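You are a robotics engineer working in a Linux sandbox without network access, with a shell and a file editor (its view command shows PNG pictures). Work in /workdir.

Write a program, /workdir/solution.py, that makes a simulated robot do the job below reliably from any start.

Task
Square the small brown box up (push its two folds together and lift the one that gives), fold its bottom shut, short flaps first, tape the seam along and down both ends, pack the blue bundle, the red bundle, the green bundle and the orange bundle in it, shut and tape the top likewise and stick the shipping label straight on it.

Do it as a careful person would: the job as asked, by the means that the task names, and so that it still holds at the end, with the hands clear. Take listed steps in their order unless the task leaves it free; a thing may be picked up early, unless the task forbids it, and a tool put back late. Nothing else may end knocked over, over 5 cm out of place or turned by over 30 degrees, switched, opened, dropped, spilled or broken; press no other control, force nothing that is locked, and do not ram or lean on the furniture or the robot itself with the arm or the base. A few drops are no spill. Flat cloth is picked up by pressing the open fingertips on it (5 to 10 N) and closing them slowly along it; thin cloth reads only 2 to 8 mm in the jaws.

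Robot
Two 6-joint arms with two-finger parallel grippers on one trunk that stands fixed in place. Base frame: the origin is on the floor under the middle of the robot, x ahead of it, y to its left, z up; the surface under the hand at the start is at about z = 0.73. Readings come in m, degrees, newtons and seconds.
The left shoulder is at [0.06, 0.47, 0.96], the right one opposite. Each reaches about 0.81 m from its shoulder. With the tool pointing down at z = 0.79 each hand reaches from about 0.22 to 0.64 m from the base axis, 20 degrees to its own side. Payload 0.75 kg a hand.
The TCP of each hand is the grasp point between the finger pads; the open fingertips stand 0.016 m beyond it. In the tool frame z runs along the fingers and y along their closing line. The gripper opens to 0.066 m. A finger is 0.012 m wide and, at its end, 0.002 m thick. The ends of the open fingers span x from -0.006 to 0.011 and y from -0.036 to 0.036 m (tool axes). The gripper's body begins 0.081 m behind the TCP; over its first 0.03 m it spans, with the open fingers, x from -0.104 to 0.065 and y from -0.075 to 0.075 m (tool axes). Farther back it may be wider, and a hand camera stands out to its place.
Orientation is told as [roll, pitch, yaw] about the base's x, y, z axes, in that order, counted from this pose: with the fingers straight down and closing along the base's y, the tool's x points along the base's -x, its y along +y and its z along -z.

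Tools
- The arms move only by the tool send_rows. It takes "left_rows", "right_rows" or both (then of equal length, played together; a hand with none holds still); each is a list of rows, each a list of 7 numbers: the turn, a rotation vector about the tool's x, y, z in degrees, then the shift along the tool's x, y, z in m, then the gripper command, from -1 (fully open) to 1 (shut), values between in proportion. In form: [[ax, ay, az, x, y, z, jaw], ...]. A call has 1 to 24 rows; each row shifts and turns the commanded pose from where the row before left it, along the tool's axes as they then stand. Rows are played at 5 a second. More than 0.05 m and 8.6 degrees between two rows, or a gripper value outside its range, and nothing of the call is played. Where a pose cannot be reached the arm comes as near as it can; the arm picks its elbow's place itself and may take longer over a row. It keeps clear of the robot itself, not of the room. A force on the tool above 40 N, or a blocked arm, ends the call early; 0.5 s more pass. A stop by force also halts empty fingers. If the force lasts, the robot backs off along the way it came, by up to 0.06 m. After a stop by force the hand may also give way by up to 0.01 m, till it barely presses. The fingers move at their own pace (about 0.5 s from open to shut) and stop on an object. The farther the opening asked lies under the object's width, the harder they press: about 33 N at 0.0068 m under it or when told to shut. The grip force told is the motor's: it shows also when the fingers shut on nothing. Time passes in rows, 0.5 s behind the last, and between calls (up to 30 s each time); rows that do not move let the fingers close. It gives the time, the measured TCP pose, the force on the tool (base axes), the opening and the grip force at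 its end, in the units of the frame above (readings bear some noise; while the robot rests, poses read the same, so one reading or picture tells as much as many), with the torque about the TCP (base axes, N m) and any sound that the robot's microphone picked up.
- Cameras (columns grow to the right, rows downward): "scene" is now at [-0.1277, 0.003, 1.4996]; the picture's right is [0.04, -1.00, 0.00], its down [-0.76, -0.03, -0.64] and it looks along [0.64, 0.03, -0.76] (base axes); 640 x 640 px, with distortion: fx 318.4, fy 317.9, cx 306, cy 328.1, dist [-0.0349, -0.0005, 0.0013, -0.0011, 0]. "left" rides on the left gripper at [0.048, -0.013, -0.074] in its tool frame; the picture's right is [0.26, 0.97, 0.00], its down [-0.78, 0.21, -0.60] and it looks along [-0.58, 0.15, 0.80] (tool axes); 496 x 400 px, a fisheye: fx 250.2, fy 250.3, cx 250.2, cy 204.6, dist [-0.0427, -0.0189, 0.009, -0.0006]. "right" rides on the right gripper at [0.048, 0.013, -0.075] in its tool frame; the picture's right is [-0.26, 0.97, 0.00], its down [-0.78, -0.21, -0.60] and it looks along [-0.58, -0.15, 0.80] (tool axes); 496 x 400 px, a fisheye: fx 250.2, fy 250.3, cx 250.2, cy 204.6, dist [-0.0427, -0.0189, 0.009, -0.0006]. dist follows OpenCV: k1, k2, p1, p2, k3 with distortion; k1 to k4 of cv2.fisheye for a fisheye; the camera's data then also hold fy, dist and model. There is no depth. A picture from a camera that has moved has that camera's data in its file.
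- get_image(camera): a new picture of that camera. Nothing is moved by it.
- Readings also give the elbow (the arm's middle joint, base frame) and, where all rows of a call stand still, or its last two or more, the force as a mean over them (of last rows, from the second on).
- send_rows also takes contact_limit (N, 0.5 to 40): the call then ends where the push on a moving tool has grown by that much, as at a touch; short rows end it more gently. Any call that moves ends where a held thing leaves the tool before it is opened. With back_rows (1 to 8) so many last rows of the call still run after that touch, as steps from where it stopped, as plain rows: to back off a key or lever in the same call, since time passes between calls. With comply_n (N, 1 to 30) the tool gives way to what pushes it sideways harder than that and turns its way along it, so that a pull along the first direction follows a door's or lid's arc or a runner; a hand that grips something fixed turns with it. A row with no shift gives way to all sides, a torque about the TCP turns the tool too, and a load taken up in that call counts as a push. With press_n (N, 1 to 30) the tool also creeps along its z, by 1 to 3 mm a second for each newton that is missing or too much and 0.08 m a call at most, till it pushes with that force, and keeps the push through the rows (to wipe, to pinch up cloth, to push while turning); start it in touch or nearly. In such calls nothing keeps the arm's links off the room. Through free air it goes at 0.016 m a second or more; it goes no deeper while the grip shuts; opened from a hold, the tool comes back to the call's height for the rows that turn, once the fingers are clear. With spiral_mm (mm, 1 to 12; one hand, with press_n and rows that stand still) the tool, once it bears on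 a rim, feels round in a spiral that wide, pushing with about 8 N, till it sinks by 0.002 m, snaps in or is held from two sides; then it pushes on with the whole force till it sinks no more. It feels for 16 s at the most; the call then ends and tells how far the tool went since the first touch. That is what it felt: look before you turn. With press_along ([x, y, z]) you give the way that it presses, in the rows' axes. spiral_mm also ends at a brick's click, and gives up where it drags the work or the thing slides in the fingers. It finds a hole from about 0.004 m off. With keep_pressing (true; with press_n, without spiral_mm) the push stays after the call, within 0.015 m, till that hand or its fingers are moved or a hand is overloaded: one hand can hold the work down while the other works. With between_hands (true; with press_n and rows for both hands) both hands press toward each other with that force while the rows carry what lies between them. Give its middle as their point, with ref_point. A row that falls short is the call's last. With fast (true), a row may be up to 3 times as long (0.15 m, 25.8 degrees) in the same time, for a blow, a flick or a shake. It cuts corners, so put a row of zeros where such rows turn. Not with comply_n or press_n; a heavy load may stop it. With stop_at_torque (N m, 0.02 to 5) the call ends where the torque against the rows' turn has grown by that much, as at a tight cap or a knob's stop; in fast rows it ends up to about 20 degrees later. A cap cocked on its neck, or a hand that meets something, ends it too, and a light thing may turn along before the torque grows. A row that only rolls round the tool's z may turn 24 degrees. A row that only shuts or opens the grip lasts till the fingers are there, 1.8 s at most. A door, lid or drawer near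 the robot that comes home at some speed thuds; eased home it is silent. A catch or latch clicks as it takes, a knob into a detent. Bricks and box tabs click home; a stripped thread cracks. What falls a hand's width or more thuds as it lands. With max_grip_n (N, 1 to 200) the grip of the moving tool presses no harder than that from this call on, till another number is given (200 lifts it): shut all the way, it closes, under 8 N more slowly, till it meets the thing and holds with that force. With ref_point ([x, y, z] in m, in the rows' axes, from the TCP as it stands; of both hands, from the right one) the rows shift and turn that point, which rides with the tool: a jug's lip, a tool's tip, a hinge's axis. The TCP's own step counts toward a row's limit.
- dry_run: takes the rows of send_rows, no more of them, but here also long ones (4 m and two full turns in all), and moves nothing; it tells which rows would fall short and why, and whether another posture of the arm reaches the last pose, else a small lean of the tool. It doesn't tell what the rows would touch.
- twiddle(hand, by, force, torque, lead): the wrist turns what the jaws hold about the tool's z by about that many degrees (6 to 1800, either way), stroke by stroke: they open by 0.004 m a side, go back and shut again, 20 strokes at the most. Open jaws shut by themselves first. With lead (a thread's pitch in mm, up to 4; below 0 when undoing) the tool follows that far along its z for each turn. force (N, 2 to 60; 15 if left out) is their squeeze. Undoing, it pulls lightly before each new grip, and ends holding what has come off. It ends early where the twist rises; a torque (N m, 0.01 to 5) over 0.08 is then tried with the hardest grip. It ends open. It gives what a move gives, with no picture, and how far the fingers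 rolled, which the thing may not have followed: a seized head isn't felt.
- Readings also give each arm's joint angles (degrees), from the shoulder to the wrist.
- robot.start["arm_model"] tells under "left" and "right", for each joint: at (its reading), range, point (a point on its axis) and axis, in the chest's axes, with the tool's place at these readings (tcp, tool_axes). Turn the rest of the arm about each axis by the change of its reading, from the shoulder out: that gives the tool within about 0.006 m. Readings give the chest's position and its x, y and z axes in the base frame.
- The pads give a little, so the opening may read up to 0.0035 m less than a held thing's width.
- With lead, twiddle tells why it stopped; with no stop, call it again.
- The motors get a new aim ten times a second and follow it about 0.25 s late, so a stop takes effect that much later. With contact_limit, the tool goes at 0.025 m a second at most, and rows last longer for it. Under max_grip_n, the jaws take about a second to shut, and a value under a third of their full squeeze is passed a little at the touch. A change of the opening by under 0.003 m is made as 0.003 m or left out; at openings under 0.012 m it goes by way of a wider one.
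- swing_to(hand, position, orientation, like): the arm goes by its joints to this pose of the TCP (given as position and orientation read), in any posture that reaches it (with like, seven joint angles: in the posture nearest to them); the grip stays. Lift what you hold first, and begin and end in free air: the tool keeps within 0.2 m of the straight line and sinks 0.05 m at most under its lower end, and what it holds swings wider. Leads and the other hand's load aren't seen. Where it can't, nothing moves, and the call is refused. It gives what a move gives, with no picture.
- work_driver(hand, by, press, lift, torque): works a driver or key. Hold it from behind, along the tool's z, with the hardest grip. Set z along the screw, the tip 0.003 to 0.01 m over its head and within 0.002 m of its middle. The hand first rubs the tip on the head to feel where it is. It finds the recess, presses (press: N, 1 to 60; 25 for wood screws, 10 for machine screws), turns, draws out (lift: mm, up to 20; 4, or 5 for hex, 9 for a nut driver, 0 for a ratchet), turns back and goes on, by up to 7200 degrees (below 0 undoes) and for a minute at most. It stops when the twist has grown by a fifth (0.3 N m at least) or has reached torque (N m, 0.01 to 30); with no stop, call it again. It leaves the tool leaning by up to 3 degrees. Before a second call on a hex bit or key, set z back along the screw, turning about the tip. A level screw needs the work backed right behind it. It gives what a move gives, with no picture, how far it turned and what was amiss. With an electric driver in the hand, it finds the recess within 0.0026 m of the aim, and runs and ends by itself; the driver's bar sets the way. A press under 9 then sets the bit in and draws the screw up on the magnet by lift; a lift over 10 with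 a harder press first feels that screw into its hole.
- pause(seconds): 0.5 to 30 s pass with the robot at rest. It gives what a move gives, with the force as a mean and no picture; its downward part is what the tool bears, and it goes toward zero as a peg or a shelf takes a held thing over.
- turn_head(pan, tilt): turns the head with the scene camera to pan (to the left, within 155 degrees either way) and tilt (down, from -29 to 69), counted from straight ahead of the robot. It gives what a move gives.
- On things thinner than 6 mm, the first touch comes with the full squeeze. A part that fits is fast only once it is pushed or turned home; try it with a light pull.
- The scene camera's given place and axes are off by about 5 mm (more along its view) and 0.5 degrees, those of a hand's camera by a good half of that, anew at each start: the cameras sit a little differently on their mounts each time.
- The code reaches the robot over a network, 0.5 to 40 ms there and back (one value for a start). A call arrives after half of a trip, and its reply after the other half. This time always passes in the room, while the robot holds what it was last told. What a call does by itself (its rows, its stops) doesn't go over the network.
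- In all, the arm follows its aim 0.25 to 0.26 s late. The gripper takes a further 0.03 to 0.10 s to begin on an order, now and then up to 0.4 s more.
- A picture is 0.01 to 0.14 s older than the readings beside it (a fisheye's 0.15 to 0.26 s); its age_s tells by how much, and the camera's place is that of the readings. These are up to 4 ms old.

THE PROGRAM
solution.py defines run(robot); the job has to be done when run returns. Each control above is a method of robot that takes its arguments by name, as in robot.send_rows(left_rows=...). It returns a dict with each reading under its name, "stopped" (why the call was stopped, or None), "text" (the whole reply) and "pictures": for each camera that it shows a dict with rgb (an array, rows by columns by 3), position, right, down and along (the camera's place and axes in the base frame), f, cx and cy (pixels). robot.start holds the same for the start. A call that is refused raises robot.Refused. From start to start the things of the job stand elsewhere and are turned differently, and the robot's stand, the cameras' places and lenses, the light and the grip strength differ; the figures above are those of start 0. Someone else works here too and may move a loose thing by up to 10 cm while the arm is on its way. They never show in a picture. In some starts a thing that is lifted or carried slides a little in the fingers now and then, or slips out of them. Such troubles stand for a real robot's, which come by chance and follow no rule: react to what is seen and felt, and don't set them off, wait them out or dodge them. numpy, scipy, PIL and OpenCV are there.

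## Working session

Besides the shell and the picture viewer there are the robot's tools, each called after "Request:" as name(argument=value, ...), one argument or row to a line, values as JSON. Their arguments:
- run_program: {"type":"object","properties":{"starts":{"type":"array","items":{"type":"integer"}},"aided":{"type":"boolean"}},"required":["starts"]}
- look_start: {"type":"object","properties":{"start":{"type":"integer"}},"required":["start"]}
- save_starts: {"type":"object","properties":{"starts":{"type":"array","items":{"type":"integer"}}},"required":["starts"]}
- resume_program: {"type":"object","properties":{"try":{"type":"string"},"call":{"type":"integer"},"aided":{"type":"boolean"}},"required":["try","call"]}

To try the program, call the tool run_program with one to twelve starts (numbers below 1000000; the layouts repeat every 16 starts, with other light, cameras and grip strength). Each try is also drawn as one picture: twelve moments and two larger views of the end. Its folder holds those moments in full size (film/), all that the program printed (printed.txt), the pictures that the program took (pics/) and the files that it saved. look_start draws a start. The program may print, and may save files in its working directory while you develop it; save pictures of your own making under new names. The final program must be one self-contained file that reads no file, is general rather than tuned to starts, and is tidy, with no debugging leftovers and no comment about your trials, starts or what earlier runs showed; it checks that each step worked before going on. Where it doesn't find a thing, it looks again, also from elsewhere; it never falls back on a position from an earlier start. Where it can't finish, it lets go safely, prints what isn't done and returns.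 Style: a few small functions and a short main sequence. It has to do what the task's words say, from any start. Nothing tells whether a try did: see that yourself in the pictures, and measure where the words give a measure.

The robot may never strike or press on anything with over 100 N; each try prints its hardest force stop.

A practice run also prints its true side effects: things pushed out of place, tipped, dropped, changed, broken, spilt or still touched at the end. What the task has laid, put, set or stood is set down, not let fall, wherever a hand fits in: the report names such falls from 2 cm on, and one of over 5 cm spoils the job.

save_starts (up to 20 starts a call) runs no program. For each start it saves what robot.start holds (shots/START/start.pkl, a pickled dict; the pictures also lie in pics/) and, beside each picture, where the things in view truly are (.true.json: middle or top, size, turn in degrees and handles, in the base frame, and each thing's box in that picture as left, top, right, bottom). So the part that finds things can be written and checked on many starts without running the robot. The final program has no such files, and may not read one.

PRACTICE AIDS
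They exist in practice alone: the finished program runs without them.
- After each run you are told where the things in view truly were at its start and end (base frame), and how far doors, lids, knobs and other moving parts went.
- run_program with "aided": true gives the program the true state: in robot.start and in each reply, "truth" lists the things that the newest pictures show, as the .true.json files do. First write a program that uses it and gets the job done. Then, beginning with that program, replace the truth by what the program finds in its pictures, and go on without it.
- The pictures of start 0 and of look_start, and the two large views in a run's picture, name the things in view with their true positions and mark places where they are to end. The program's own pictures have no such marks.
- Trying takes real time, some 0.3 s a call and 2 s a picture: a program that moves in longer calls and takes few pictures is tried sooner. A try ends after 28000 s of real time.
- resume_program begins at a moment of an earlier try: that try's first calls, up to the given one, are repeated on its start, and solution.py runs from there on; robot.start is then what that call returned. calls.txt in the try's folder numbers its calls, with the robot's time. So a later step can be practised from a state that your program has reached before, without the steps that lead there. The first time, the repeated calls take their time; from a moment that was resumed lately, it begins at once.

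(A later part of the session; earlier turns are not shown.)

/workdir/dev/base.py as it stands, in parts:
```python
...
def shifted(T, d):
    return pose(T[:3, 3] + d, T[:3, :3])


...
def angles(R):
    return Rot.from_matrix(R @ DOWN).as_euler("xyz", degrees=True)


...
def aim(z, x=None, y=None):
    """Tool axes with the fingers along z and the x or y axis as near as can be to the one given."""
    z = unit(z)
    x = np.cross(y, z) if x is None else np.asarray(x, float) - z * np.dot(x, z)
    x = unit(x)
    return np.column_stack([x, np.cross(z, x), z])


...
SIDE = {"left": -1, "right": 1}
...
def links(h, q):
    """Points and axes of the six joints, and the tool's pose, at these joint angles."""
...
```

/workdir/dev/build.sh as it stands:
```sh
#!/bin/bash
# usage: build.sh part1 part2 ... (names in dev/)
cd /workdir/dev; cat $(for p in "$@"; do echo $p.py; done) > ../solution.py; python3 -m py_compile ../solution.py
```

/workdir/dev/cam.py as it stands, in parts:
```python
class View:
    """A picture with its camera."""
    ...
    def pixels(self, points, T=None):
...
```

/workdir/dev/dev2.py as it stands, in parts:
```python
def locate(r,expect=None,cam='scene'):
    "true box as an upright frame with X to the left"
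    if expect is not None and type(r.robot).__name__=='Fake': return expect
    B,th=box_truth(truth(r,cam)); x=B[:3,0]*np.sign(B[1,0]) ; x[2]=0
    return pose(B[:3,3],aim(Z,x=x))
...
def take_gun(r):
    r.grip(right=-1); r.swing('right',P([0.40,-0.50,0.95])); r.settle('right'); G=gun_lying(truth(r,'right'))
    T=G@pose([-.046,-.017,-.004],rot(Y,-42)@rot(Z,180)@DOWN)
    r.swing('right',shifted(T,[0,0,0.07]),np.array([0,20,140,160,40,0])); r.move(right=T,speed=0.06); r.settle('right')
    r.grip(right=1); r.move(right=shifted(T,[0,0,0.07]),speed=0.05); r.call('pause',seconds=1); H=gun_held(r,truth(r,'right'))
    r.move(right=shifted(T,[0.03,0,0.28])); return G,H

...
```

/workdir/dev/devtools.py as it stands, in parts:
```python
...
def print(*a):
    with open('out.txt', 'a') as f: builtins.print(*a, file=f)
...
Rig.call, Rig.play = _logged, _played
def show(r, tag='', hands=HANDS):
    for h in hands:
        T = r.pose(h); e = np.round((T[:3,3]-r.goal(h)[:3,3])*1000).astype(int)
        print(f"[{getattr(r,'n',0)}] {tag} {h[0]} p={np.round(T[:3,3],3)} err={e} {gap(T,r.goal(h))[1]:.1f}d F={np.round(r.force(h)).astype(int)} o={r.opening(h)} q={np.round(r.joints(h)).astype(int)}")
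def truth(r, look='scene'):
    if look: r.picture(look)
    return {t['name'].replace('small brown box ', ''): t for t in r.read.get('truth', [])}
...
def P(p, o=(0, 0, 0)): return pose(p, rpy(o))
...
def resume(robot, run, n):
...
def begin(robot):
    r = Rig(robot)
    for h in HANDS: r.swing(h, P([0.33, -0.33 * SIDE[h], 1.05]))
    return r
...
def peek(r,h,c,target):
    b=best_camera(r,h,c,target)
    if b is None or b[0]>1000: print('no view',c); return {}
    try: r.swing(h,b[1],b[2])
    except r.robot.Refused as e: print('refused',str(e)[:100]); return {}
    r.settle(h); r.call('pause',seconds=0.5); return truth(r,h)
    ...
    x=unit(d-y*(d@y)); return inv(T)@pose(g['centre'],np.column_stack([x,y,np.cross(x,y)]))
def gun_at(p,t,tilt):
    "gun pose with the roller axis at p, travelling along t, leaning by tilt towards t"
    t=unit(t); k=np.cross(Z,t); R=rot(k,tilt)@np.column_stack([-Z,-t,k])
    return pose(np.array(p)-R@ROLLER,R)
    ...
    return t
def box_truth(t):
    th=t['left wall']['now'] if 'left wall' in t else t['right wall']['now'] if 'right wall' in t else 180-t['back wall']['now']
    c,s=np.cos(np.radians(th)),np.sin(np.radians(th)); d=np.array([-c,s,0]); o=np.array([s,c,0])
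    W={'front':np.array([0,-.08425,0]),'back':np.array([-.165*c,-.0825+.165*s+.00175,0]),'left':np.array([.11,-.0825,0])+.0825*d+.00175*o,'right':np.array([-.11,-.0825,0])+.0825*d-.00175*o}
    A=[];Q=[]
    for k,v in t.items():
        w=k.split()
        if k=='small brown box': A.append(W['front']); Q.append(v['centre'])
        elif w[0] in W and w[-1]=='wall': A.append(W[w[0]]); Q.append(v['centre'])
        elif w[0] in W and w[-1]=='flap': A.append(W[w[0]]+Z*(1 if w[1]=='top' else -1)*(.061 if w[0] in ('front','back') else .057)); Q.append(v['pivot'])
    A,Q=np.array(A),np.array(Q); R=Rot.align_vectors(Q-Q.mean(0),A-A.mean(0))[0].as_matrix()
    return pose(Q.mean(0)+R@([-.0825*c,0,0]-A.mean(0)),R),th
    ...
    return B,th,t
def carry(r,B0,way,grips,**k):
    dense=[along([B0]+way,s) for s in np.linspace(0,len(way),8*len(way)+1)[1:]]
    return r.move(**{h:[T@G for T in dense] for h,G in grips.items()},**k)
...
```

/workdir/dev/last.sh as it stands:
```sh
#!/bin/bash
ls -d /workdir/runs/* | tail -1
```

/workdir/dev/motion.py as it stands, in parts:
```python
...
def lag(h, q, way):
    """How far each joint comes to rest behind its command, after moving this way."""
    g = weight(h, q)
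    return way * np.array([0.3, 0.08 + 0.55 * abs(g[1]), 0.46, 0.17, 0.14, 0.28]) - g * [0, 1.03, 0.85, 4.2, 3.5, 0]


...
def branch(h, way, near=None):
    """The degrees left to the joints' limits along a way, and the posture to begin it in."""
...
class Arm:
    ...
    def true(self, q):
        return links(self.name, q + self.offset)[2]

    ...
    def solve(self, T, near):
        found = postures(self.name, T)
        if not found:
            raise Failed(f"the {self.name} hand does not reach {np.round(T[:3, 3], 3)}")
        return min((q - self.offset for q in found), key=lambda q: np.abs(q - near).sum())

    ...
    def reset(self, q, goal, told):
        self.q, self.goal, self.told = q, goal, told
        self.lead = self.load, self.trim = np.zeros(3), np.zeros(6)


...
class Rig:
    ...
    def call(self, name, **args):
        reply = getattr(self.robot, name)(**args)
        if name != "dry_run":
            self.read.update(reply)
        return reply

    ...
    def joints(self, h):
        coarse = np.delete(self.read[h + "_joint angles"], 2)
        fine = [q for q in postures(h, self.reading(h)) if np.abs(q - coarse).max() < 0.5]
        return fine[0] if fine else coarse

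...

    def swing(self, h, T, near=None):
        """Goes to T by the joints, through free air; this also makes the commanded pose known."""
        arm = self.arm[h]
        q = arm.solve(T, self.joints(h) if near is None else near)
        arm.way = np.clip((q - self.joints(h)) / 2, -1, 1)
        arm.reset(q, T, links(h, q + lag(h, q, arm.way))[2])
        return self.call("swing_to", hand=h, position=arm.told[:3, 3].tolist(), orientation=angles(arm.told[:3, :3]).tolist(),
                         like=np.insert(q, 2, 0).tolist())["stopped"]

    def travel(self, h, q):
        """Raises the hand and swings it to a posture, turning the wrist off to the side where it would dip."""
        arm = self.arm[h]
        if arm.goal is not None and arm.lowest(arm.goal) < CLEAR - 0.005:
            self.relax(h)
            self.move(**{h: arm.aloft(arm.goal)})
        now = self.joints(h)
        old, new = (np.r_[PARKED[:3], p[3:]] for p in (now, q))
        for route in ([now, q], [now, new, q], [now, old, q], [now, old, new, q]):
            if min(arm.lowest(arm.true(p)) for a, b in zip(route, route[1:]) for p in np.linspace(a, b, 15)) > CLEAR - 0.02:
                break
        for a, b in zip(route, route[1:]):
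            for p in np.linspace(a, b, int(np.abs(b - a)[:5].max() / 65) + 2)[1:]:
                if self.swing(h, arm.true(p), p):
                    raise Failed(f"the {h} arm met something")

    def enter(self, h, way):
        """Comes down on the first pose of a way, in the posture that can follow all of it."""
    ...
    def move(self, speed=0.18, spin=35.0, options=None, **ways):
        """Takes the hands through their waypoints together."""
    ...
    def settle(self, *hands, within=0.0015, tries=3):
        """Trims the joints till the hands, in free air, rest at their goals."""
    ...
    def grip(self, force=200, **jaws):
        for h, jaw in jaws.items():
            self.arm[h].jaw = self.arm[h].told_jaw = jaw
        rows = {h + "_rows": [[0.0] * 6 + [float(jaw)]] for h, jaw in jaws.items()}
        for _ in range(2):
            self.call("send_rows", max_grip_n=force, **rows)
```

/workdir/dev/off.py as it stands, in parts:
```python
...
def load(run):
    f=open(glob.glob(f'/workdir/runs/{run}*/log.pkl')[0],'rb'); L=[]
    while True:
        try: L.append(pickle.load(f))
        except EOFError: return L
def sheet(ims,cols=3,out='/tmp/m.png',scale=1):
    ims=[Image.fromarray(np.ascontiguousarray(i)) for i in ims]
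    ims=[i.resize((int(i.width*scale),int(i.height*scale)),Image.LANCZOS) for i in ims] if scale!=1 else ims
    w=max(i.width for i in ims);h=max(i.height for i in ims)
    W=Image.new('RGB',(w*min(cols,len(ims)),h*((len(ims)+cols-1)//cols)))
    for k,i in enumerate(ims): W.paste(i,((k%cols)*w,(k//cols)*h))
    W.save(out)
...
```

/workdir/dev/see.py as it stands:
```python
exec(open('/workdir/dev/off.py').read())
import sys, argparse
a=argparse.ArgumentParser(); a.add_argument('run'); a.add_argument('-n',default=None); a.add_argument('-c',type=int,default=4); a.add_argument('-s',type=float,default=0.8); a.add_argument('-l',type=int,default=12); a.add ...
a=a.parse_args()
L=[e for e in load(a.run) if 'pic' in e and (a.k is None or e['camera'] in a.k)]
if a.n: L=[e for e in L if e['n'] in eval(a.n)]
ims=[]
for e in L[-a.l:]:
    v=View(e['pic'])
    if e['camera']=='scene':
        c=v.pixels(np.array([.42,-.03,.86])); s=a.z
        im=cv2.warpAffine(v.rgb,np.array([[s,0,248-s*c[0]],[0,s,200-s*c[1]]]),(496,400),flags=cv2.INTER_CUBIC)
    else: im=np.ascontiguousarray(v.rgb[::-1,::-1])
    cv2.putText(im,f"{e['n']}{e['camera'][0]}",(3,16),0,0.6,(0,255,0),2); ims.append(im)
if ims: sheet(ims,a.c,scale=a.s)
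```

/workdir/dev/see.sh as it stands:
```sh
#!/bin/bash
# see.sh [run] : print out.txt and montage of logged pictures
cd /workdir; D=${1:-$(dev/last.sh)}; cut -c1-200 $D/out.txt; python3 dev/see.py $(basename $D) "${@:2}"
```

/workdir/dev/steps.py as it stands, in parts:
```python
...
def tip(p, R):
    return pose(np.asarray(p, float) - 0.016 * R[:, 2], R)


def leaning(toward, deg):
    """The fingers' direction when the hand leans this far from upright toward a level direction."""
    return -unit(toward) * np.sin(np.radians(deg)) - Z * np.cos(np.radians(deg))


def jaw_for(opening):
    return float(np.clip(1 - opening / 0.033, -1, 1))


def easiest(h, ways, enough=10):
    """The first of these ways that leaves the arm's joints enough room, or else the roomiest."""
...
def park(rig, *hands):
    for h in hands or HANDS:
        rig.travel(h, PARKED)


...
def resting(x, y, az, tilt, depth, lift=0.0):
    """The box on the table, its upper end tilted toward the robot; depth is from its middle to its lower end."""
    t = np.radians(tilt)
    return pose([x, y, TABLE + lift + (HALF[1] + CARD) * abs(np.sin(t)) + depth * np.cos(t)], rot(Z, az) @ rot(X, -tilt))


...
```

```bash
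cd /workdir; cat dev/e6.py dev/e7.py dev/e15.py dev/e18.py dev/e32.py dev/e33.py dev/e31.py; cat runs/064_start15/out.txt; cat runs/064_start15/printed.txt; tail -5 runs/064_start15/calls.txt
```

```text
HK=lambda h: np.array([0.003,-SIDE[h]*0.033,0.016])
def hook(h, p, a=14):
    s=SIDE[h]; R=rpy([s*a,0,0])
    return pose(np.array(p)-R@HK(h),R)
def run(robot):
    r = begin(robot)
    x=0.425; yl=0.132; yr=-0.253
    r.move(left=hook('left',[x,yl+0.008,0.9],10), right=hook('right',[x,yr-0.02,0.85],14))
    r.move(left=hook('left',[x,yl+0.008,0.76],10), right=hook('right',[x,yr-0.02,0.76]),speed=0.1); r.settle(*HANDS)
    r.move(left=hook('left',[x,yl+0.008,0.735],10),speed=0.03); r.move(left=hook('left',[x,yl-0.012,0.735],12),speed=0.03); show(r)
    yl-=0.012; yr-=0.012
    r.move(left=hook('left',[x,yl+0.006,0.724],14), right=hook('right',[x,yr-0.008,0.724]),speed=0.02); show(r,'table')
    z0={h:at(r.pose(h),HK(h))[2] for h in HANDS}; print(z0); brief(truth(r))
    for zl,zr in [(0.003,0.009),(0.0015,0.007),(0.004,0.007),(0.002,0.010)]:
        zl+=z0['left']; zr+=z0['right']
        r.move(left=hook('left',[x,yl+0.006,zl]), right=hook('right',[x,yr-0.006,zr]),speed=0.03); r.settle(*HANDS,within=0.001); show(r,'at')
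        for d in [0.002,0.015,0.03,0.045]:
            r.move(left=hook('left',[x-0.6*d,yl-d,zl]), right=hook('right',[x-0.5*d,yr+d,zr]),speed=0.03)
            t=truth(r); 
            if d==0.015: r.picture('left'); r.picture('right')
            if t['left wall']['now']>2.05: brief(t); show(r); 
            if t['left wall']['now']>4: break
        print(zl,zr,t['left wall']['now']); show(r)
        r.move(right=shifted(r.goal('right'),[0,0,0.012]),speed=0.02); t=truth(r); brief(t); show(r)
        r.picture('right')
        if t['left wall']['now']>4: break
        r.move(right=shifted(r.goal('right'),[0,0,-0.012]),speed=0.02)
        r.move(left=hook('left',[x,yl+0.006,zl]), right=hook('right',[x,yr-0.006,zr]),speed=0.03)
def hook(h, p, a=14, half=0.033):
    s=SIDE[h]; R=rpy([s*a,0,0])
    return pose(np.array(p)-R@np.array([0.003,-s*half,0.016]),R)
def walls(t): return t['left wall']['now'] if 'left wall' in t else 180-t['back wall']['now']
def run(robot):
    r = resume(robot,'014',105)
    x=0.425; yl=0.120; yr=-0.265; zl=0.7316; zr=0.7404
    def go(th,push,roll,half=0.033,rr=14,dz=0,left=True):
        c,s=np.cos(np.radians(th)),np.sin(np.radians(th))
        r.arm['left'].jaw=1-2*half/0.033
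        r.move(left=hook('left',[x-0.6*push,yl-push,zl-0.004],roll,half) if left else r.goal('left'), right=hook('right',[x-0.5*push,yr+push+0.165*(1-c),zr+0.165*s-dz],rr),speed=0.04)
        t=truth(r); print(th,walls(t)); brief(t); show(r)
    go(64,0.008,36,0); go(72,0.006,42,0); go(80,0.005,42,0,dz=0.010); go(82,0.003,42,0,dz=0.021); r.picture('right')
    r.move(left=shifted(r.goal('left'),[0,0.02,0.0]),speed=0.05); brief(truth(r))
    r.move(left=[shifted(r.goal('left'),[0,0.0,0.12]),P([.35,.33,1.0])]); brief(truth(r))
    for th in [90,100,110,120,130,110,90]: go(th,0.0,0,0,dz=0.021,left=False)
    r.move(right=shifted(r.goal('right'),[0,0,0.008]),speed=0.05); brief(truth(r))
    r.move(right=shifted(r.goal('right'),[0,0,0.04]),speed=0.05); brief(truth(r))
    r.call('pause',seconds=10); brief(truth(r))
def run(robot):
    r = resume(robot,'029',163)
    B,th,t=boxshow(r); B=pose([*B[:2,3],0.873],aim(-Z,x=B[:3,0]))
    r.grip(right=-0.3,left=-0.3)
    steps=[(-6,0),(-6,20),(5,25),(12,25),(20,28),(30,30),(45,35),(65,38),(90,40),(110,35),(125,30)]
    W={}
    for h in HANDS:
        s=-SIDE[h]; flip=np.sign(r.goal(h)[:3,1]@B[:3,0])*s
        W[h]=max(([padpush(B,SHORT,s,-1,a,l,flip,0.0215,aside=k*s) for a,l in steps] for k in (0,10,-10,20,-20)),key=lambda w:min(branch(h,w)[0],5))
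    for i in range(len(steps)):
        r.move(speed=0.04,**{h:W[h][i] for h in HANDS}); boxshow(r,str(steps[i]))
    r.move(speed=0.06,**{h:[w[-2],w[-3],w[-4],w[-5],shifted(w[-6],[0,0,0.03])] for h,w in W.items()}); boxshow(r,'free')
def run(robot):
    r = resume(robot,'036',204)
    B,th,t=boxshow(r); B=pose([0.358,-0.057,0.873],aim(-Z,x=B[:3,0]))
    K={}
    for h in HANDS:
        s=-SIDE[h]; flip=np.sign(r.goal(h)[:3,1]@B[:3,0])*s
        K[h]=(s,flip,min((0,10,-10,20,-20),key=lambda k:gap(r.goal(h),padpush(B,SHORT,s,-1,155,5,flip,0.0215,aside=k*s))[1]))
    def go(*steps):
        r.move(speed=0.08,**{h:[padpush(B,SHORT,s,-1,a,l,flip,0.0215,aside=k*s) for a,l in steps] for h,(s,flip,k) in K.items()}); boxshow(r,str(steps[-1]))
    r.call('pause',seconds=20); go((140,15),(125,25),(110,35),(90,40),(70,38),(50,35))
    r.move(**{h:shifted(r.goal(h),[0,0,0.07]) for h in HANDS}); park(r)
    B,th,t=boxshow(r); B=pose([*B[:2,3],0.873],aim(-Z,x=B[:3,0]))
    steps=[(-10,15),(5,22),(15,25),(25,28),(40,32),(55,35),(75,40),(93,40),(100,40)]
    W={}
    for h in HANDS:
        s=-SIDE[h]
        def way(flip,k):
            w=[padpush(B,LONG,s,-1,a,l,flip,0.0215,out=0.055,hinge=0.0,aside=k) for a,l in steps]
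            return [shifted(w[0],[0,0,0.05])]+w
        W[h]=best(h,[way(f,k) for k in (0,10,-10,20,-20,30,-30) for f in (1,-1)])
        r.enter(h,W[h]); show(r,'',[h])
    for i in range(1,len(steps)+1):
        r.move(speed=0.04,**{h:W[h][i] for h in HANDS}); boxshow(r,str(steps[i-1]))
    r.call('pause',seconds=20)
    r.move(speed=0.06,**{h:[w[-2],w[-3],w[-4],w[-5],shifted(w[-6],[0,0,0.04])] for h,w in W.items()}); boxshow(r,'free')
    park(r); boxshow(r)
def shift_open_box(rig, box, goal, weight):
    way = [box] + [shifted(blend(box, goal, s), 0.008 * Z) for s in (0, 0.5, 1)] + [goal]
    def course(h, lean, flip):
        G = pinch(h, lean) @ pose(R=rot(Z, flip))
        return [box @ G @ pose([0, 0, -0.05])] + [B @ G for B in way]
    ways = {h: easiest(h, (course(h, lean * k, flip) for lean in (0, 12, 24) for k in (1, -1) for flip in (0, 180))) for h in HANDS}
    rig.grip(left=-1, right=-1)
    for h in HANDS:
        rig.enter(h, ways[h]); print(h,branch(h,ways[h]))
    rig.settle(*HANDS)
    rig.move(speed=0.06, **{h: w[1] for h, w in ways.items()})
    rig.grip(left=1, right=1)
    for i in range(2, 6):
        for h in HANDS:
            rig.arm[h].load = weight / 2 * Z * (i < 5)
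        rig.move(speed=0.02 if i in (2,5) else 0.08, **{h: w[i] for h, w in ways.items()}); note(rig,'carry')
    rig.grip(left=0, right=0)
    rise(rig, 0.045, *HANDS)
def run(robot):
    r = resume(robot,'059',615); box=locate(r,resting(.349,.038,85,0,.0645)); goal=resting(.38,-.08,145,0,.0645)
    shift_open_box(r,box,goal,10); park(r); note(r,'done'); box=locate(r,goal)
    R=[(a,l,0.066,0.062) for a,l in ((-10,20),(5,22),(12,24),(20,25),(30,25),(45,22),(62,16),(75,10),(86,5),(96,0))]
    L=[(a,l,o,u) for a,l,o,u in ((-10,20,.034,.062),(5,22,.034,.062),(12,24,.034,.062),(20,26,.034,.062),(30,28,.034,.062),(45,32,.034,.06),(62,36,.034,.06),(75,36,.025,.056),(86,36,.016,.052),(96,36,.012,.05))]
    ways={}; jobs={'left':(1,L,-0.04),'right':(-1,R,0.03)}
    for h,(side,steps,y) in jobs.items():
        for flip in (1,-1):
            w=[on_flap(box,SHORT,side,*s,flip,0,y,11*(h=='right')) for s in steps]; w=[shifted(w[0],0.05*Z)]+w
            if w[-1][:3,0]@box[:3,1]*y<0: ways[h]=w; print(h,flip,branch(h,w))
    r.mem['box']=box
    r.grip(**{h:jaw_for(j[1][0][2]) for h,j in jobs.items()})
    for h in HANDS: r.enter(h,ways[h])
    for i in range(len(R)):
        for h,(side,steps,y) in jobs.items():
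            a=steps[i][0]; r.arm[h].jaw=jaw_for(steps[i][2]); r.arm[h].load=4.5*np.clip(a/15,0,1)*leaning(side*box[:3,0],90-a)
        r.move(speed=0.05,**{h:w[i+1] for h,w in ways.items()}); note(r,str(a))
        if a<80: r.insist(*HANDS,gain=0.5)
    span=tip(at(box,[0,0.035,0.057+CARD/2-0.008]),ways['right'][-1][:3,:3])
    r.arm['right'].load=-8*Z; r.move(speed=0.02,right=span); note(r,'span'); r.settle; r.picture('right'); r.picture('left')
    print(at(inv(box),r.pose('right')[:3,3]))
    rise(r,0.1,'left'); note(r,'left off'); r.picture('right')
    w=flap_way('left',box,LONG,-1,LONG_FOLD); r.arm['left'].jaw=jaw_for(.034); r.enter('left',w)
    for i,(a,_,o,_) in enumerate(LONG_FOLD[:8],1):
        r.arm['left'].load=7*np.clip(a/15,0,1)*leaning(-box[:3,1],90-a)
        r.move(speed=0.05,left=w[i]); note(r,str(a)); r.insist('left',gain=0.5)
    rise(r,0.1,'right'); note(r,'right off')
def run(robot):
    r = resume(robot,'060',670); box=r.mem['box']
    span=tip(at(box,[0,0.035,0.057+CARD/2-0.009]),r.goal('right')[:3,:3])
    r.arm['right'].load=-5*Z+3*box[:3,0]; r.arm['right'].trim*=0
    for k in range(4):
        r.move(speed=0.02,right=span); note(r,'span'); e=at(inv(box),r.pose('right')[:3,3]); print(e)
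        if abs(e[0])<0.003: break
        r.arm['right'].load=r.arm['right'].load-np.clip(e[0]/0.005,-2,2)*box[:3,0]
    r.arm['right'].load=-9*Z; r.move(right=span); note(r,'pressed')
    rise(r,0.1,'left'); note(r,'left off')
    def way(flip,aside):
        w=[on_flap(box,LONG,-1,*s,flip,aside,0.07) for s in LONG_FOLD]; return [shifted(w[0],0.05*Z)]+w
    for f in (1,-1): w=way(f,-15); print(f,np.round(w[1][:3,:3].T@box[:3,:3],2)[[0,2]],branch('left',w))
    w=[w for w in (way(1,-15),way(-1,-15)) if w[1][:3,0]@box[:3,0]>0][0]
    r.arm['left'].jaw=jaw_for(.034); r.enter('left',w)
    for i,(a,_,o,_) in enumerate(LONG_FOLD[:8],1):
        r.arm['left'].load=7*np.clip(a/15,0,1)*leaning(-box[:3,1],90-a)
        r.move(speed=0.05,left=w[i]); note(r,str(a)); r.insist('left',gain=0.5)
    rise(r,0.1,'right'); note(r,'right off')
    w2=flap_way('right',box,LONG,1,LONG_FOLD,-0.05); r.arm['right'].jaw=jaw_for(.034); r.enter('right',w2)
    for i,(a,_,o,_) in enumerate(LONG_FOLD,1):
        r.arm['right'].jaw=jaw_for(o); r.arm['right'].load=7*np.clip(a/15,0,1)*leaning(box[:3,1],90-a); ws=dict(right=w2[i])
        if i>8: ws['left']=w[i]; r.arm['left'].jaw=jaw_for(o); r.arm['left'].load=7*leaning(-box[:3,1],90-a)
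        r.move(speed=0.05,**ws); note(r,str(a))
        if a<80: r.insist(*ws,gain=0.5)
    r.call('pause',seconds=15); rise(r,0.08,*HANDS); park(r); note(r,'done')
def run(robot):
    r = resume(robot,'056',465); want=resting(.349,.038,85,0,.0645); cal15(r)
    seen={'blue':(.291,.351,-101),'red':(.401,.338,-85),'green':(.484,.33,-79),'orange':(.586,.354,112)}
    grip=pose([-0.008,0,0.05],aim(leaning(X,14),x=X))
    for name,(x,lean) in zip(seen,SLOTS):
        box=locate(r,want); b=seen[name]
        def way(k):
            T=pose([b[0],b[1],0.78],rot(Z,b[2]+k))@grip
            return [shifted(T,0.05*Z),T,shifted(T,0.2*Z)]
        w=easiest('left',map(way,sorted((0,180),key=lambda k:np.cos(np.radians(b[2]+k))-0.3*np.sin(np.radians(b[2]+k)))))
        r.grip(left=-1); r.enter('left',w); r.settle('left'); r.move(speed=0.06,left=w[1]); r.grip(left=1)
        r.move(speed=0.08,left=shifted(w[1],0.04*Z)); r.call('pause',seconds=0.5); t=truth(r,'left'); show(r,'lifted',['left']); print(bundles(t).get(name)['centre'],at(r.pose('left')@inv(grip),[0,0,0]))
        r.arm['left'].held=at(inv(grip),corners(*np.outer(BUNDLE/2,[-1,1])))
        stow(r,box,grip,x,lean); r.arm['left'].held=np.zeros((0,3))
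        r.picture('left'); park(r,'left'); note(r,'done')
[811]  r p=[ 0.351 -0.045  1.147] err=[ 5 -4  0] 0.9d F=[  1   1 -10] o=0.0223 q=[59  7 74 -9 60 -4]
Traceback (most recent call last):
  File "solution.py", line 776, in run
    r.enter('right',[shifted(T,[0,0,0.06]),T]); show(r,'',['right'])
    ~~~~~~~^^^^^^^^^^^^^^^^^^^^^^^^^^^^^^^^^^^
  File "solution.py", line 290, in enter
    self.travel(h, q - self.arm[h].offset)
    ~~~~~~~~~~~^^^^^^^^^^^^^^^^^^^^^^^^^^^
  File "solution.py", line 281, in travel
    if self.swing(h, arm.true(p), p):
       ~~~~~~~~~~^^^^^^^^^^^^^^^^^^^
  File "solution.py", line 265, in swing
    return self.call("swing_to", hand=h, position=arm.told[:3, 3].tolist(), orientation=angles(arm.told[:3, :3]).tolist(),
           ~~~~~~~~~^^^^^^^^^^^^^^^^^^^^^^^^^^^^^^^^^^^^^^^^^^^^^^^^^^^^^^^^^^^^^^^^^^^^^^^^^^^^^^^^^^^^^^^^^^^^^^^^^^^^^^
  File "solution.py", line 380, in _logged
    reply = _call(self, name, **args)
  File "solution.py", line 231, in call
    reply = getattr(self.robot, name)(**args)
Refused: it found no way there; nothing moved
808 776.2 s send_rows
809 777.7 s swing_to
810 777.8 s get_image
811 779.6 s send_rows
812 780.3 s send_rows
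```

```bash
cd /workdir; python3 - <<'E'
s=open('dev/motion.py').read()
old=s[s.index("    def swing(self"):s.index("    def travel(self")]
new='''    def swing(self, h, q):
        """Goes to a posture by the joints, through free air; this also makes the commanded pose known."""
        arm, now = self.arm[h], self.joints(h)
        way = np.clip((q - now) / 2, -1, 1)
        told = links(h, q + lag(h, q, way))[2]
        try:
            stopped = self.call("swing_to", hand=h, position=told[:3, 3].tolist(), orientation=angles(told[:3, :3]).tolist(),
                                like=np.insert(q, 2, 0).tolist())["stopped"]
        except self.robot.Refused:
            print("REFUSED",np.round(now),np.round(q))
            if arm.goal is None:
                raise
            return self.move(**{h: [arm.true(p) for p in np.linspace(now, q, 25)[1:]]})
        arm.way = way
        arm.reset(q, arm.true(q), told)
        return stopped

'''
s=s.replace(old,new).replace("if self.swing(h, arm.true(p), p):","if self.swing(h, p):")
open('dev/motion.py','w').write(s)
s=open('dev/devtools.py').read()
s=s.replace("def show(r,","def swing(r,h,T,near=None): return r.swing(h,r.arm[h].solve(T,r.joints(h) if near is None else near))\ndef show(r,",1)
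s=s.replace("r.swing(h, P([0.33, -0.33 * SIDE[h], 1.05]))","swing(r,h,P([0.33, -0.33 * SIDE[h], 1.05]))").replace("try: r.swing(h,b[1],b[2])","try: swing(r,h,b[1],b[2])")
s=s[:s.index("def carry(r,B0")]
s=s[:s.index("def gun_at(p,t")]+s[s.index("def box_truth"):]
open('dev/devtools.py','w').write(s)
s=open('dev/dev2.py').read()
s=s.replace("r.swing('right',","swing(r,'right',")
open('dev/dev2.py','w').write(s)
E
dev/build.sh base motion devtools steps dev2 e35 && python3 dev/fake.py 062 810; cat /tmp/fake/out.txt | cut -c1-200
```

```text
dry ok: calls 47 time 54
[811]  r p=[ 0.347 -0.047  1.179] err=[ 0 -6 32] 4.1d F=[ 0  3 -8] o=0.0 q=[59  5 72 -9 59 -4]
[815]  r p=[ 0.418 -0.513  0.816] err=[ 2 -3  3] 0.9d F=[ 0  3 -8] o=0.0 q=[-13  16 152 163  39   0]
{'name': 'red tape gun', 'centre': [0.209, 0.039, 1.027], 'size': [0.307, 0.125, 0.058], 'yaw': -35.0, 'tilt': 89, 'foot_top_z': [0.861, 1.193], 'handles': [[0.164, 0.07, 1.104]]}
[827]  [ 0.388 -0.075  0.792] az148   Bt90 ft90 lt90 rt90 l[ 0 -1  1] r[2 2 7]
[{'name': 'shipping label', 'centre': [0.521, -0.34, 0.805], 'size': [0.076, 0.114, 0.0], 'yaw': -90.0, 'tilt': 0, 'foot_top_z': [0.804, 0.806]}, {'name': 'label feeder', 'centre': [0.547, -0.34, 0.76
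```

Request:
resume_program(
  try="062_start15",
  call=810,
  aided=true,
)

```text
start 15: the program ran to its end; ended at 831 s after 44 calls; force stops 0; side effects: none; picture: runs/065_start15/film.png
truly, at the start (base frame, m): small brown box middle [0.446, 0.022, 0.732], turned -90.0 degrees; blue bundle middle [0.291, 0.351, 0.78], turned -101.0 degrees; small brown box inside top [0.391, 0.022, 0.816], turned -90.0 degrees; red bundle middle [0.411, 0.281, 0.78], turned -86.0 degrees; green bundle middle [0.484, 0.33, 0.78], turned -79.0 degrees; orange bundle middle [0.586, 0.354, 0.78], turned 112.0 degrees; shipping label middle [0.521, -0.34, 0.805], turned -90.0 degrees; small brown box left bottom flap middle [0.347, 0.05, 0.739], turned to 0.0 degrees (shut 90.0, open 0.0); small brown box front bottom flap middle [0.343, 0.022, 0.732], turned to 0.0 degrees (shut 90.0, open 0.0); small brown box left wall middle [0.446, 0.05, 0.739], turned to 2.0 degrees (shut 90.0, open 0.0); small brown box back bottom flap middle [0.343, -0.142, 0.741], turned to 0.0 degrees (shut 90.0, open 0.0); small brown box back wall middle [0.446, -0.142, 0.741], turned to 178.0 degrees (shut 90.0, open 0.0); small brown box left top flap middle [0.545, 0.05, 0.739], turned to 0.0 degrees (shut 90.0, open 0.0); small brown box front top flap middle [0.549, 0.022, 0.732], turned to 0.0 degrees (shut 90.0, open 0.0); small brown box back top flap middle [0.549, -0.142, 0.741], turned to 0.0 degrees (shut 90.0, open 0.0); leaflet middle [0.735, -0.06, 0.863], turned -90.0 degrees
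truly, at the end (base frame, m): shipping label middle [0.521, -0.34, 0.805], turned -90.0 degrees; label feeder middle [0.547, -0.34, 0.767], turned -90.0 degrees; red tape gun middle [0.468, -0.488, 0.759], turned 2.0 degrees; small brown box back wall middle [0.346, -0.148, 0.792], turned to 92.1 degrees (shut 90.0, open 0.0); small brown box back top flap middle [0.368, -0.112, 0.853], turned to 90.2 degrees (shut 90.0, open 0.0); small brown box right wall middle [0.483, -0.135, 0.792], turned to 87.9 degrees (shut 90.0, open 0.0); small brown box back bottom flap middle [0.368, -0.112, 0.732], turned to 90.0 degrees (shut 90.0, open 0.0); small brown box front top flap middle [0.409, -0.038, 0.853], turned to 90.2 degrees (shut 90.0, open 0.0); small brown box left top flap middle [0.33, -0.037, 0.849], turned to 90.0 degrees (shut 90.0, open 0.0); small brown box left wall middle [0.294, -0.015, 0.792], turned to 87.9 degrees (shut 90.0, open 0.0); leaflet middle [0.735, -0.06, 0.863], turned -90.0 degrees
truly, parts that move: small brown box left bottom flap turns from 90 (shut) to 0 (open) degrees: 0 at the start, 0 to 0 on the way, 0 at the end; small brown box front bottom flap turns from 90 (shut) to 0 (open) degrees: 0 at the start, 0 to 0 on the way, 0 at the end; small brown box left wall turns from 90 (shut) to 0 (open) degrees: 2 at the start, 2 to 87.9 on the way, 87.9 at the end; small brown box back bottom flap turns from 90 (shut) to 0 (open) degrees: 0 at the start, 0 to 90 on the way, 90 at the end; small brown box back wall turns from 90 (shut) to 0 (open) degrees: 178 at the start, 92.1 to 178 on the way, 92.1 at the end; small brown box left top flap turns from 90 (shut) to 0 (open) degrees: 0 at the start, 0 to 90 on the way, 90 at the end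; small brown box front top flap turns from 90 (shut) to 0 (open) degrees: 0 at the start, 0 to 90.2 on the way, 90.2 at the end; small brown box back top flap turns from 90 (shut) to 0 (open) degrees: 0 at the start, 0 to 90.2 on the way, 90.2 at the end
```

```bash
cd /workdir; dev/see.sh "" -l 6 -s 0.9 -c 3
```

```text
[811]  r p=[ 0.351 -0.045  1.147] err=[ 5 -4  0] 0.9d F=[  1   1 -10] o=0.0223 q=[59  7 74 -9 60 -4]
REFUSED [59.  8. 67. -9. 65. -5.] [ 27. -11. 104.  47.  14. 122.]
[816]  r p=[ 0.41  -0.511  0.808] err=[-5 -1 -5] 1.2d F=[-1  0  1] o=0.0217 q=[-13  17 152 162  38   1]
{'name': 'red tape gun', 'centre': [0.468, -0.488, 0.759], 'size': [0.307, 0.125, 0.058], 'yaw': 2.0, 'tilt': 0, 'foot_top_z': [0.73, 0.788], 'handles': [[0.375, -0.507, 0.759]]}
[828]  [ 0.388 -0.075  0.792] az148   Bt90 ft90 lt90 l[-1  3  0] r[0 0 0]
[{'name': 'shipping label', 'centre': [0.521, -0.34, 0.805], 'size': [0.076, 0.114, 0.0], 'yaw': -90.0, 'tilt': 0, 'foot_top_z': [0.804, 0.806]}, {'name': 'label feeder', 'centre': [0.547, -0.34, 0.76
```

View /tmp/m.png

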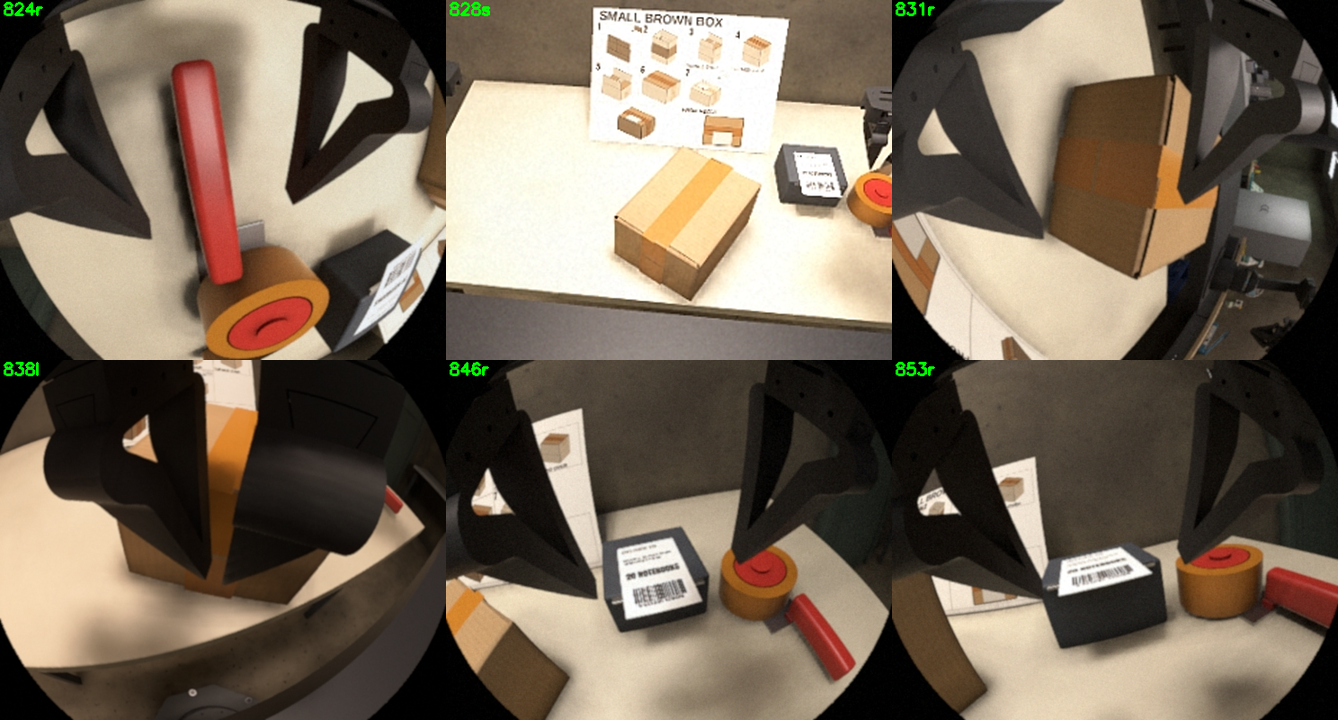

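```bash
cd /workdir; python3 - <<'E'
exec(open('dev/off.py').read())
L={e['n']:e for e in load('065') if 'pic' in e}
def z(n,c,w,flip=False):
    im=L[n]['pic']['rgb']
    if flip: im=im[::-1,::-1]
    s=440/w
    return cv2.warpAffine(np.ascontiguousarray(im),np.array([[s,0,220-s*c[0]],[0,s,220-s*c[1]]]),(440,440),flags=cv2.INTER_CUBIC)
v=View(L[828]['pic'])
ims=[z(828,v.pixels(np.array([.30,-.02,.8])),80),z(831,(250,190),200,True),z(846,(232,240),130,True),z(853,(235,250),150,True),z(828,v.pixels(np.array([.70,-.06,.80])),130),z(828,v.pixels(np.array([.52,-.34,.8])),70)]
sheet(ims,3,scale=1)
E
ls runs/065_start15/film | tail -4
```

```text
08_806s.png
09_806s.png
10_831s.png
11_831s.png
```

View /tmp/m.png

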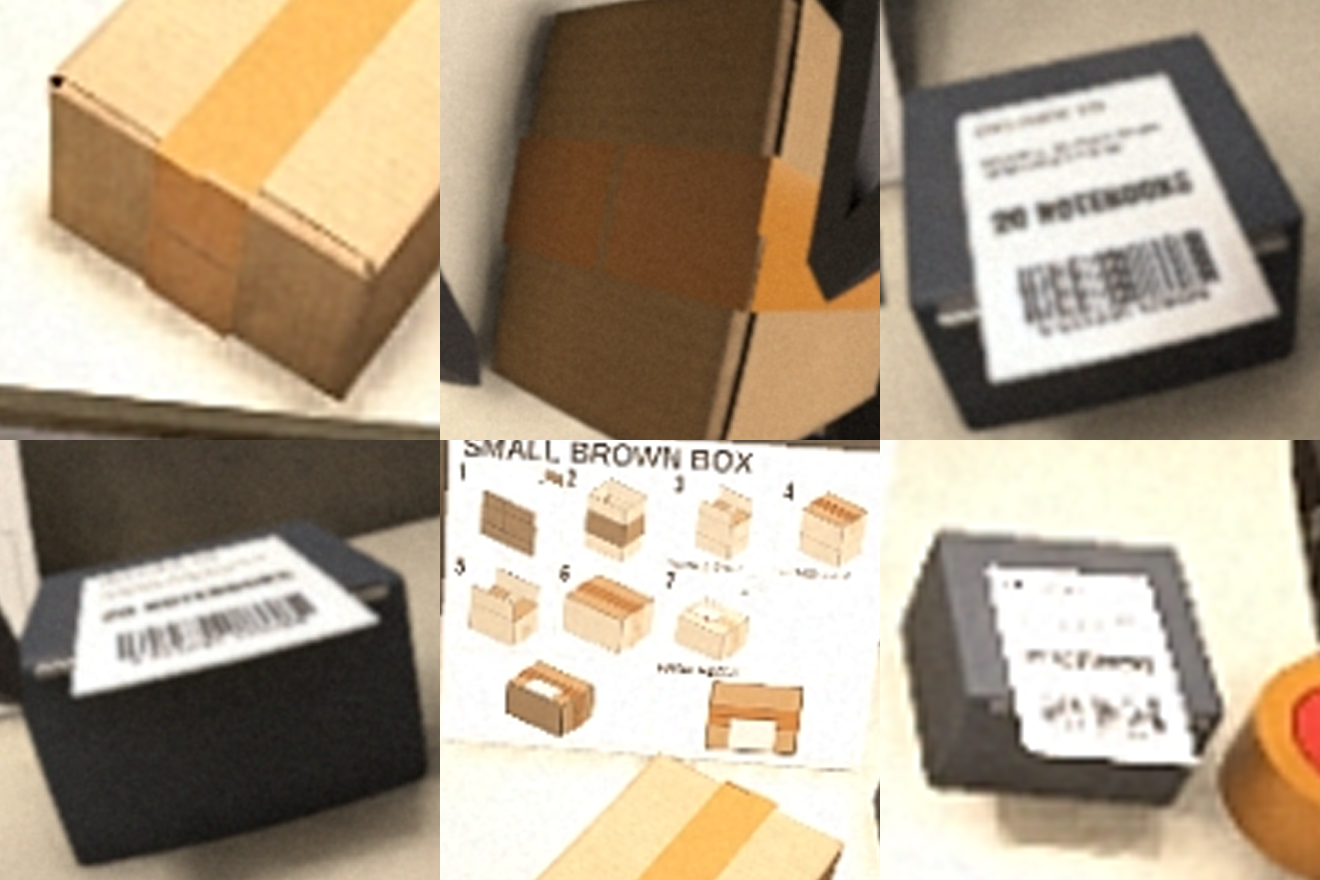

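```bash
cd /workdir
cat > dev/e36.py <<'E'
def lab(r,tag,cam='scene'):
    t=truth(r,cam); v=t.get('shipping label'); show(r,tag,['right'])
    if v: print('     ',v['centre'],v['size'],v['yaw'],v['tilt'],v['foot_top_z'])
def run(robot):
    r = resume(robot,'065',828); box=locate(r,resting(.388,-.075,148,0,.0645)); r.mem['box']=box
    peek(r,'right',np.array([.56,-.10,.93]),np.array([.735,-.06,.83])); park(r,'right')
    def grasp(p,flip): 
        R=aim(leaning(-X,90-p),x=flip*Y); return tip([.464+.014,-.34,.805-.014*np.tan(np.radians(p))*0.5],R)
    for flip in (1,-1): print(branch('right',[grasp(20,flip)]))
    w=easiest('right',([shifted(grasp(20,f),[-.04,0,.01]),grasp(20,f)] for f in (1,-1)))
    r.grip(right=jaw_for(.024)); r.enter('right',w); r.settle('right'); lab(r,'before','right')
    r.move(speed=0.04,right=w[1]); r.settle('right'); lab(r,'at','right'); r.grip(right=1); lab(r,'shut','right')
    for d in ((-.01,0,.005),(-.03,0,.015),(-.06,0,.03),(-.09,0,.06),(-.09,0,.15)):
        r.move(speed=0.04,right=shifted(w[1],d)); lab(r,str(d),'right')
    lab(r,'up')
E
dev/build.sh base motion devtools steps dev2 e36 && python3 dev/fake.py 065 828; head -3 /tmp/fake/out.txt | cut -c1-200
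```

```text
dry ok: calls 36 time 31
(np.float64(27.556260052353963), array([  31.1562,   34.1747,  139.488 , -147.4437,   64.6154,  -93.6241]))
(np.float64(27.556260052353963), array([  31.1562,   34.1747,  139.488 , -147.4437,   64.6154,   86.3759]))
[845] before r p=[ 0.422 -0.343  0.817] err=[-1 -3 -1] 0.6d F=[-5 -4 -3] o=0.024 q=[ 36  31 147  38 -70  84]
```

Request:
resume_program(
  try="065_start15",
  call=828,
  aided=true,
)

```text
start 15: the program ran to its end; ended at 833 s after 29 calls; force stops 0; side effects: ship label is still touched; picture: runs/066_start15/film.png
truly, at the start (base frame, m): small brown box middle [0.446, 0.022, 0.732], turned -90.0 degrees; blue bundle middle [0.291, 0.351, 0.78], turned -101.0 degrees; small brown box inside top [0.391, 0.022, 0.816], turned -90.0 degrees; red bundle middle [0.411, 0.281, 0.78], turned -86.0 degrees; green bundle middle [0.484, 0.33, 0.78], turned -79.0 degrees; orange bundle middle [0.586, 0.354, 0.78], turned 112.0 degrees; shipping label middle [0.521, -0.34, 0.805], turned -90.0 degrees; small brown box left bottom flap middle [0.347, 0.05, 0.739], turned to 0.0 degrees (shut 90.0, open 0.0); small brown box front bottom flap middle [0.343, 0.022, 0.732], turned to 0.0 degrees (shut 90.0, open 0.0); small brown box left wall middle [0.446, 0.05, 0.739], turned to 2.0 degrees (shut 90.0, open 0.0); small brown box back bottom flap middle [0.343, -0.142, 0.741], turned to 0.0 degrees (shut 90.0, open 0.0); small brown box back wall middle [0.446, -0.142, 0.741], turned to 178.0 degrees (shut 90.0, open 0.0); small brown box left top flap middle [0.545, 0.05, 0.739], turned to 0.0 degrees (shut 90.0, open 0.0); small brown box front top flap middle [0.549, 0.022, 0.732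], turned to 0.0 degrees (shut 90.0, open 0.0); small brown box back top flap middle [0.549, -0.142, 0.741], turned to 0.0 degrees (shut 90.0, open 0.0); leaflet middle [0.735, -0.06, 0.863], turned -90.0 degrees
truly, at the end (base frame, m): small brown box middle [0.431, -0.002, 0.792], turned -32.0 degrees; shipping label middle [0.423, -0.339, 0.926], turned -89.0 degrees; small brown box back top flap middle [0.368, -0.112, 0.853], turned to 90.2 degrees (shut 90.0, open 0.0); small brown box back wall middle [0.346, -0.148, 0.792], turned to 92.1 degrees (shut 90.0, open 0.0); label feeder middle [0.547, -0.34, 0.767], turned -90.0 degrees; small brown box right top flap middle [0.447, -0.114, 0.849], turned to 90.0 degrees (shut 90.0, open 0.0); red tape gun middle [0.468, -0.488, 0.759], turned 1.0 degrees; small brown box right wall middle [0.483, -0.135, 0.792], turned to 87.9 degrees (shut 90.0, open 0.0); small brown box front top flap middle [0.409, -0.038, 0.853], turned to 90.2 degrees (shut 90.0, open 0.0); small brown box left top flap middle [0.33, -0.037, 0.849], turned to 90.0 degrees (shut 90.0, open 0.0); small brown box left wall middle [0.294, -0.015, 0.792], turned to 87.9 degrees (shut 90.0, open 0.0)
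truly, parts that move: small brown box left bottom flap turns from 90 (shut) to 0 (open) degrees: 0 at the start, 0 to 0 on the way, 0 at the end; small brown box front bottom flap turns from 90 (shut) to 0 (open) degrees: 0 at the start, 0 to 0 on the way, 0 at the end; small brown box left wall turns from 90 (shut) to 0 (open) degrees: 2 at the start, 2 to 87.9 on the way, 87.9 at the end; small brown box back bottom flap turns from 90 (shut) to 0 (open) degrees: 0 at the start, 0 to 90 on the way, 90 at the end; small brown box back wall turns from 90 (shut) to 0 (open) degrees: 178 at the start, 92.1 to 178 on the way, 92.1 at the end; small brown box left top flap turns from 90 (shut) to 0 (open) degrees: 0 at the start, 0 to 90 on the way, 90 at the end; small brown box front top flap turns from 90 (shut) to 0 (open) degrees: 0 at the start, 0 to 90.2 on the way, 90.2 at the end; small brown box back top flap turns from 90 (shut) to 0 (open) degrees: 0 at the start, 0 to 90.2 on the way, 90.2 at the end
```

```bash
cd /workdir; dev/see.sh "" -l 10 -s 0.7 -c 4 >/tmp/o.txt; cat /tmp/o.txt; python3 - <<'E'
exec(open('dev/off.py').read())
L=[e for e in load('066') if 'pic' in e]
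import cv2
a=cv2.imread('/tmp/m.png')
im=L[1]['pic']['rgb']; cv2.imwrite('/tmp/l.png',cv2.resize(im[::-1,::-1,::-1],None,fx=2,fy=2,interpolation=cv2.INTER_CUBIC))
E
```

```text
(np.float64(27.556260052353963), array([  31.1562,   34.1747,  139.488 , -147.4437,   64.6154,  -93.6241]))
(np.float64(27.556260052353963), array([  31.1562,   34.1747,  139.488 , -147.4437,   64.6154,   86.3759]))
[841] before r p=[ 0.423 -0.339  0.818] err=[0 1 0] 0.4d F=[-2 -2  4] o=0.024 q=[ 37  31 147  38 -70  85]
      [0.521, -0.34, 0.805] [0.076, 0.114, 0.0] -90.0 0 [0.804, 0.806]
[843] at r p=[ 0.463 -0.34   0.807] err=[ 0  0 -1] 0.2d F=[-4 -1  3] o=0.024 q=[ 31  34 140  34 -67  82]
      [0.521, -0.34, 0.805] [0.076, 0.114, 0.0] -90.0 0 [0.804, 0.806]
[846] shut r p=[ 0.466 -0.34   0.816] err=[3 0 8] 1.9d F=[-14  -4  16] o=0.0001 q=[ 31  34 140  34 -68  82]
      [0.523, -0.339, 0.811] [0.076, 0.114, 0.0] -90.0 0 [0.805, 0.816]
[848] (-0.01, 0, 0.005) r p=[ 0.457 -0.341  0.818] err=[ 4 -1  5] 1.1d F=[ 6  1 -3] o=0.0 q=[ 32  33 141  35 -68  82]
      [0.513, -0.341, 0.816] [0.076, 0.114, 0.0] -90.0 19 [0.805, 0.827]
[850] (-0.03, 0, 0.015) r p=[ 0.434 -0.341  0.821] err=[ 1 -1 -1] 0.5d F=[ 3  1 -6] o=0.0 q=[ 35  30 145  37 -68  82]
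      [0.491, -0.341, 0.813] [0.076, 0.114, 0.0] -90.0 4 [0.805, 0.822]
[852] (-0.06, 0, 0.03) r p=[ 0.403 -0.341  0.836] err=[ 0 -1 -2] 0.5d F=[ 4  2 -6] o=0.0 q=[ 40  26 151  42 -70  83]
      [0.46, -0.342, 0.821] [0.076, 0.114, 0.0] -90.0 17 [0.805, 0.836]
[854] (-0.09, 0, 0.06) r p=[ 0.374 -0.341  0.866] err=[ 1 -1 -2] 0.2d F=[ 3  1 -8] o=0.0 q=[ 46  16 157  49 -66  79]
      [0.424, -0.342, 0.837] [0.076, 0.114, 0.0] -90.0 34 [0.808, 0.866]
[856] (-0.09, 0, 0.15) r p=[ 0.372 -0.339  0.956] err=[-1  1 -2] 0.4d F=[ 0 -1 -5] o=0.0 q=[ 47 -11 155  66 -51  51]
      [0.423, -0.339, 0.926] [0.076, 0.114, 0.0] -89.0 34 [0.896, 0.955]
[857] up r p=[ 0.372 -0.339  0.956] err=[-1  1 -2] 0.4d F=[ 0 -1 -5] o=0.0 q=[ 47 -11 155  66 -51  51]
      [0.423, -0.339, 0.926] [0.076, 0.114, 0.0] -89.0 34 [0.896, 0.955]
```

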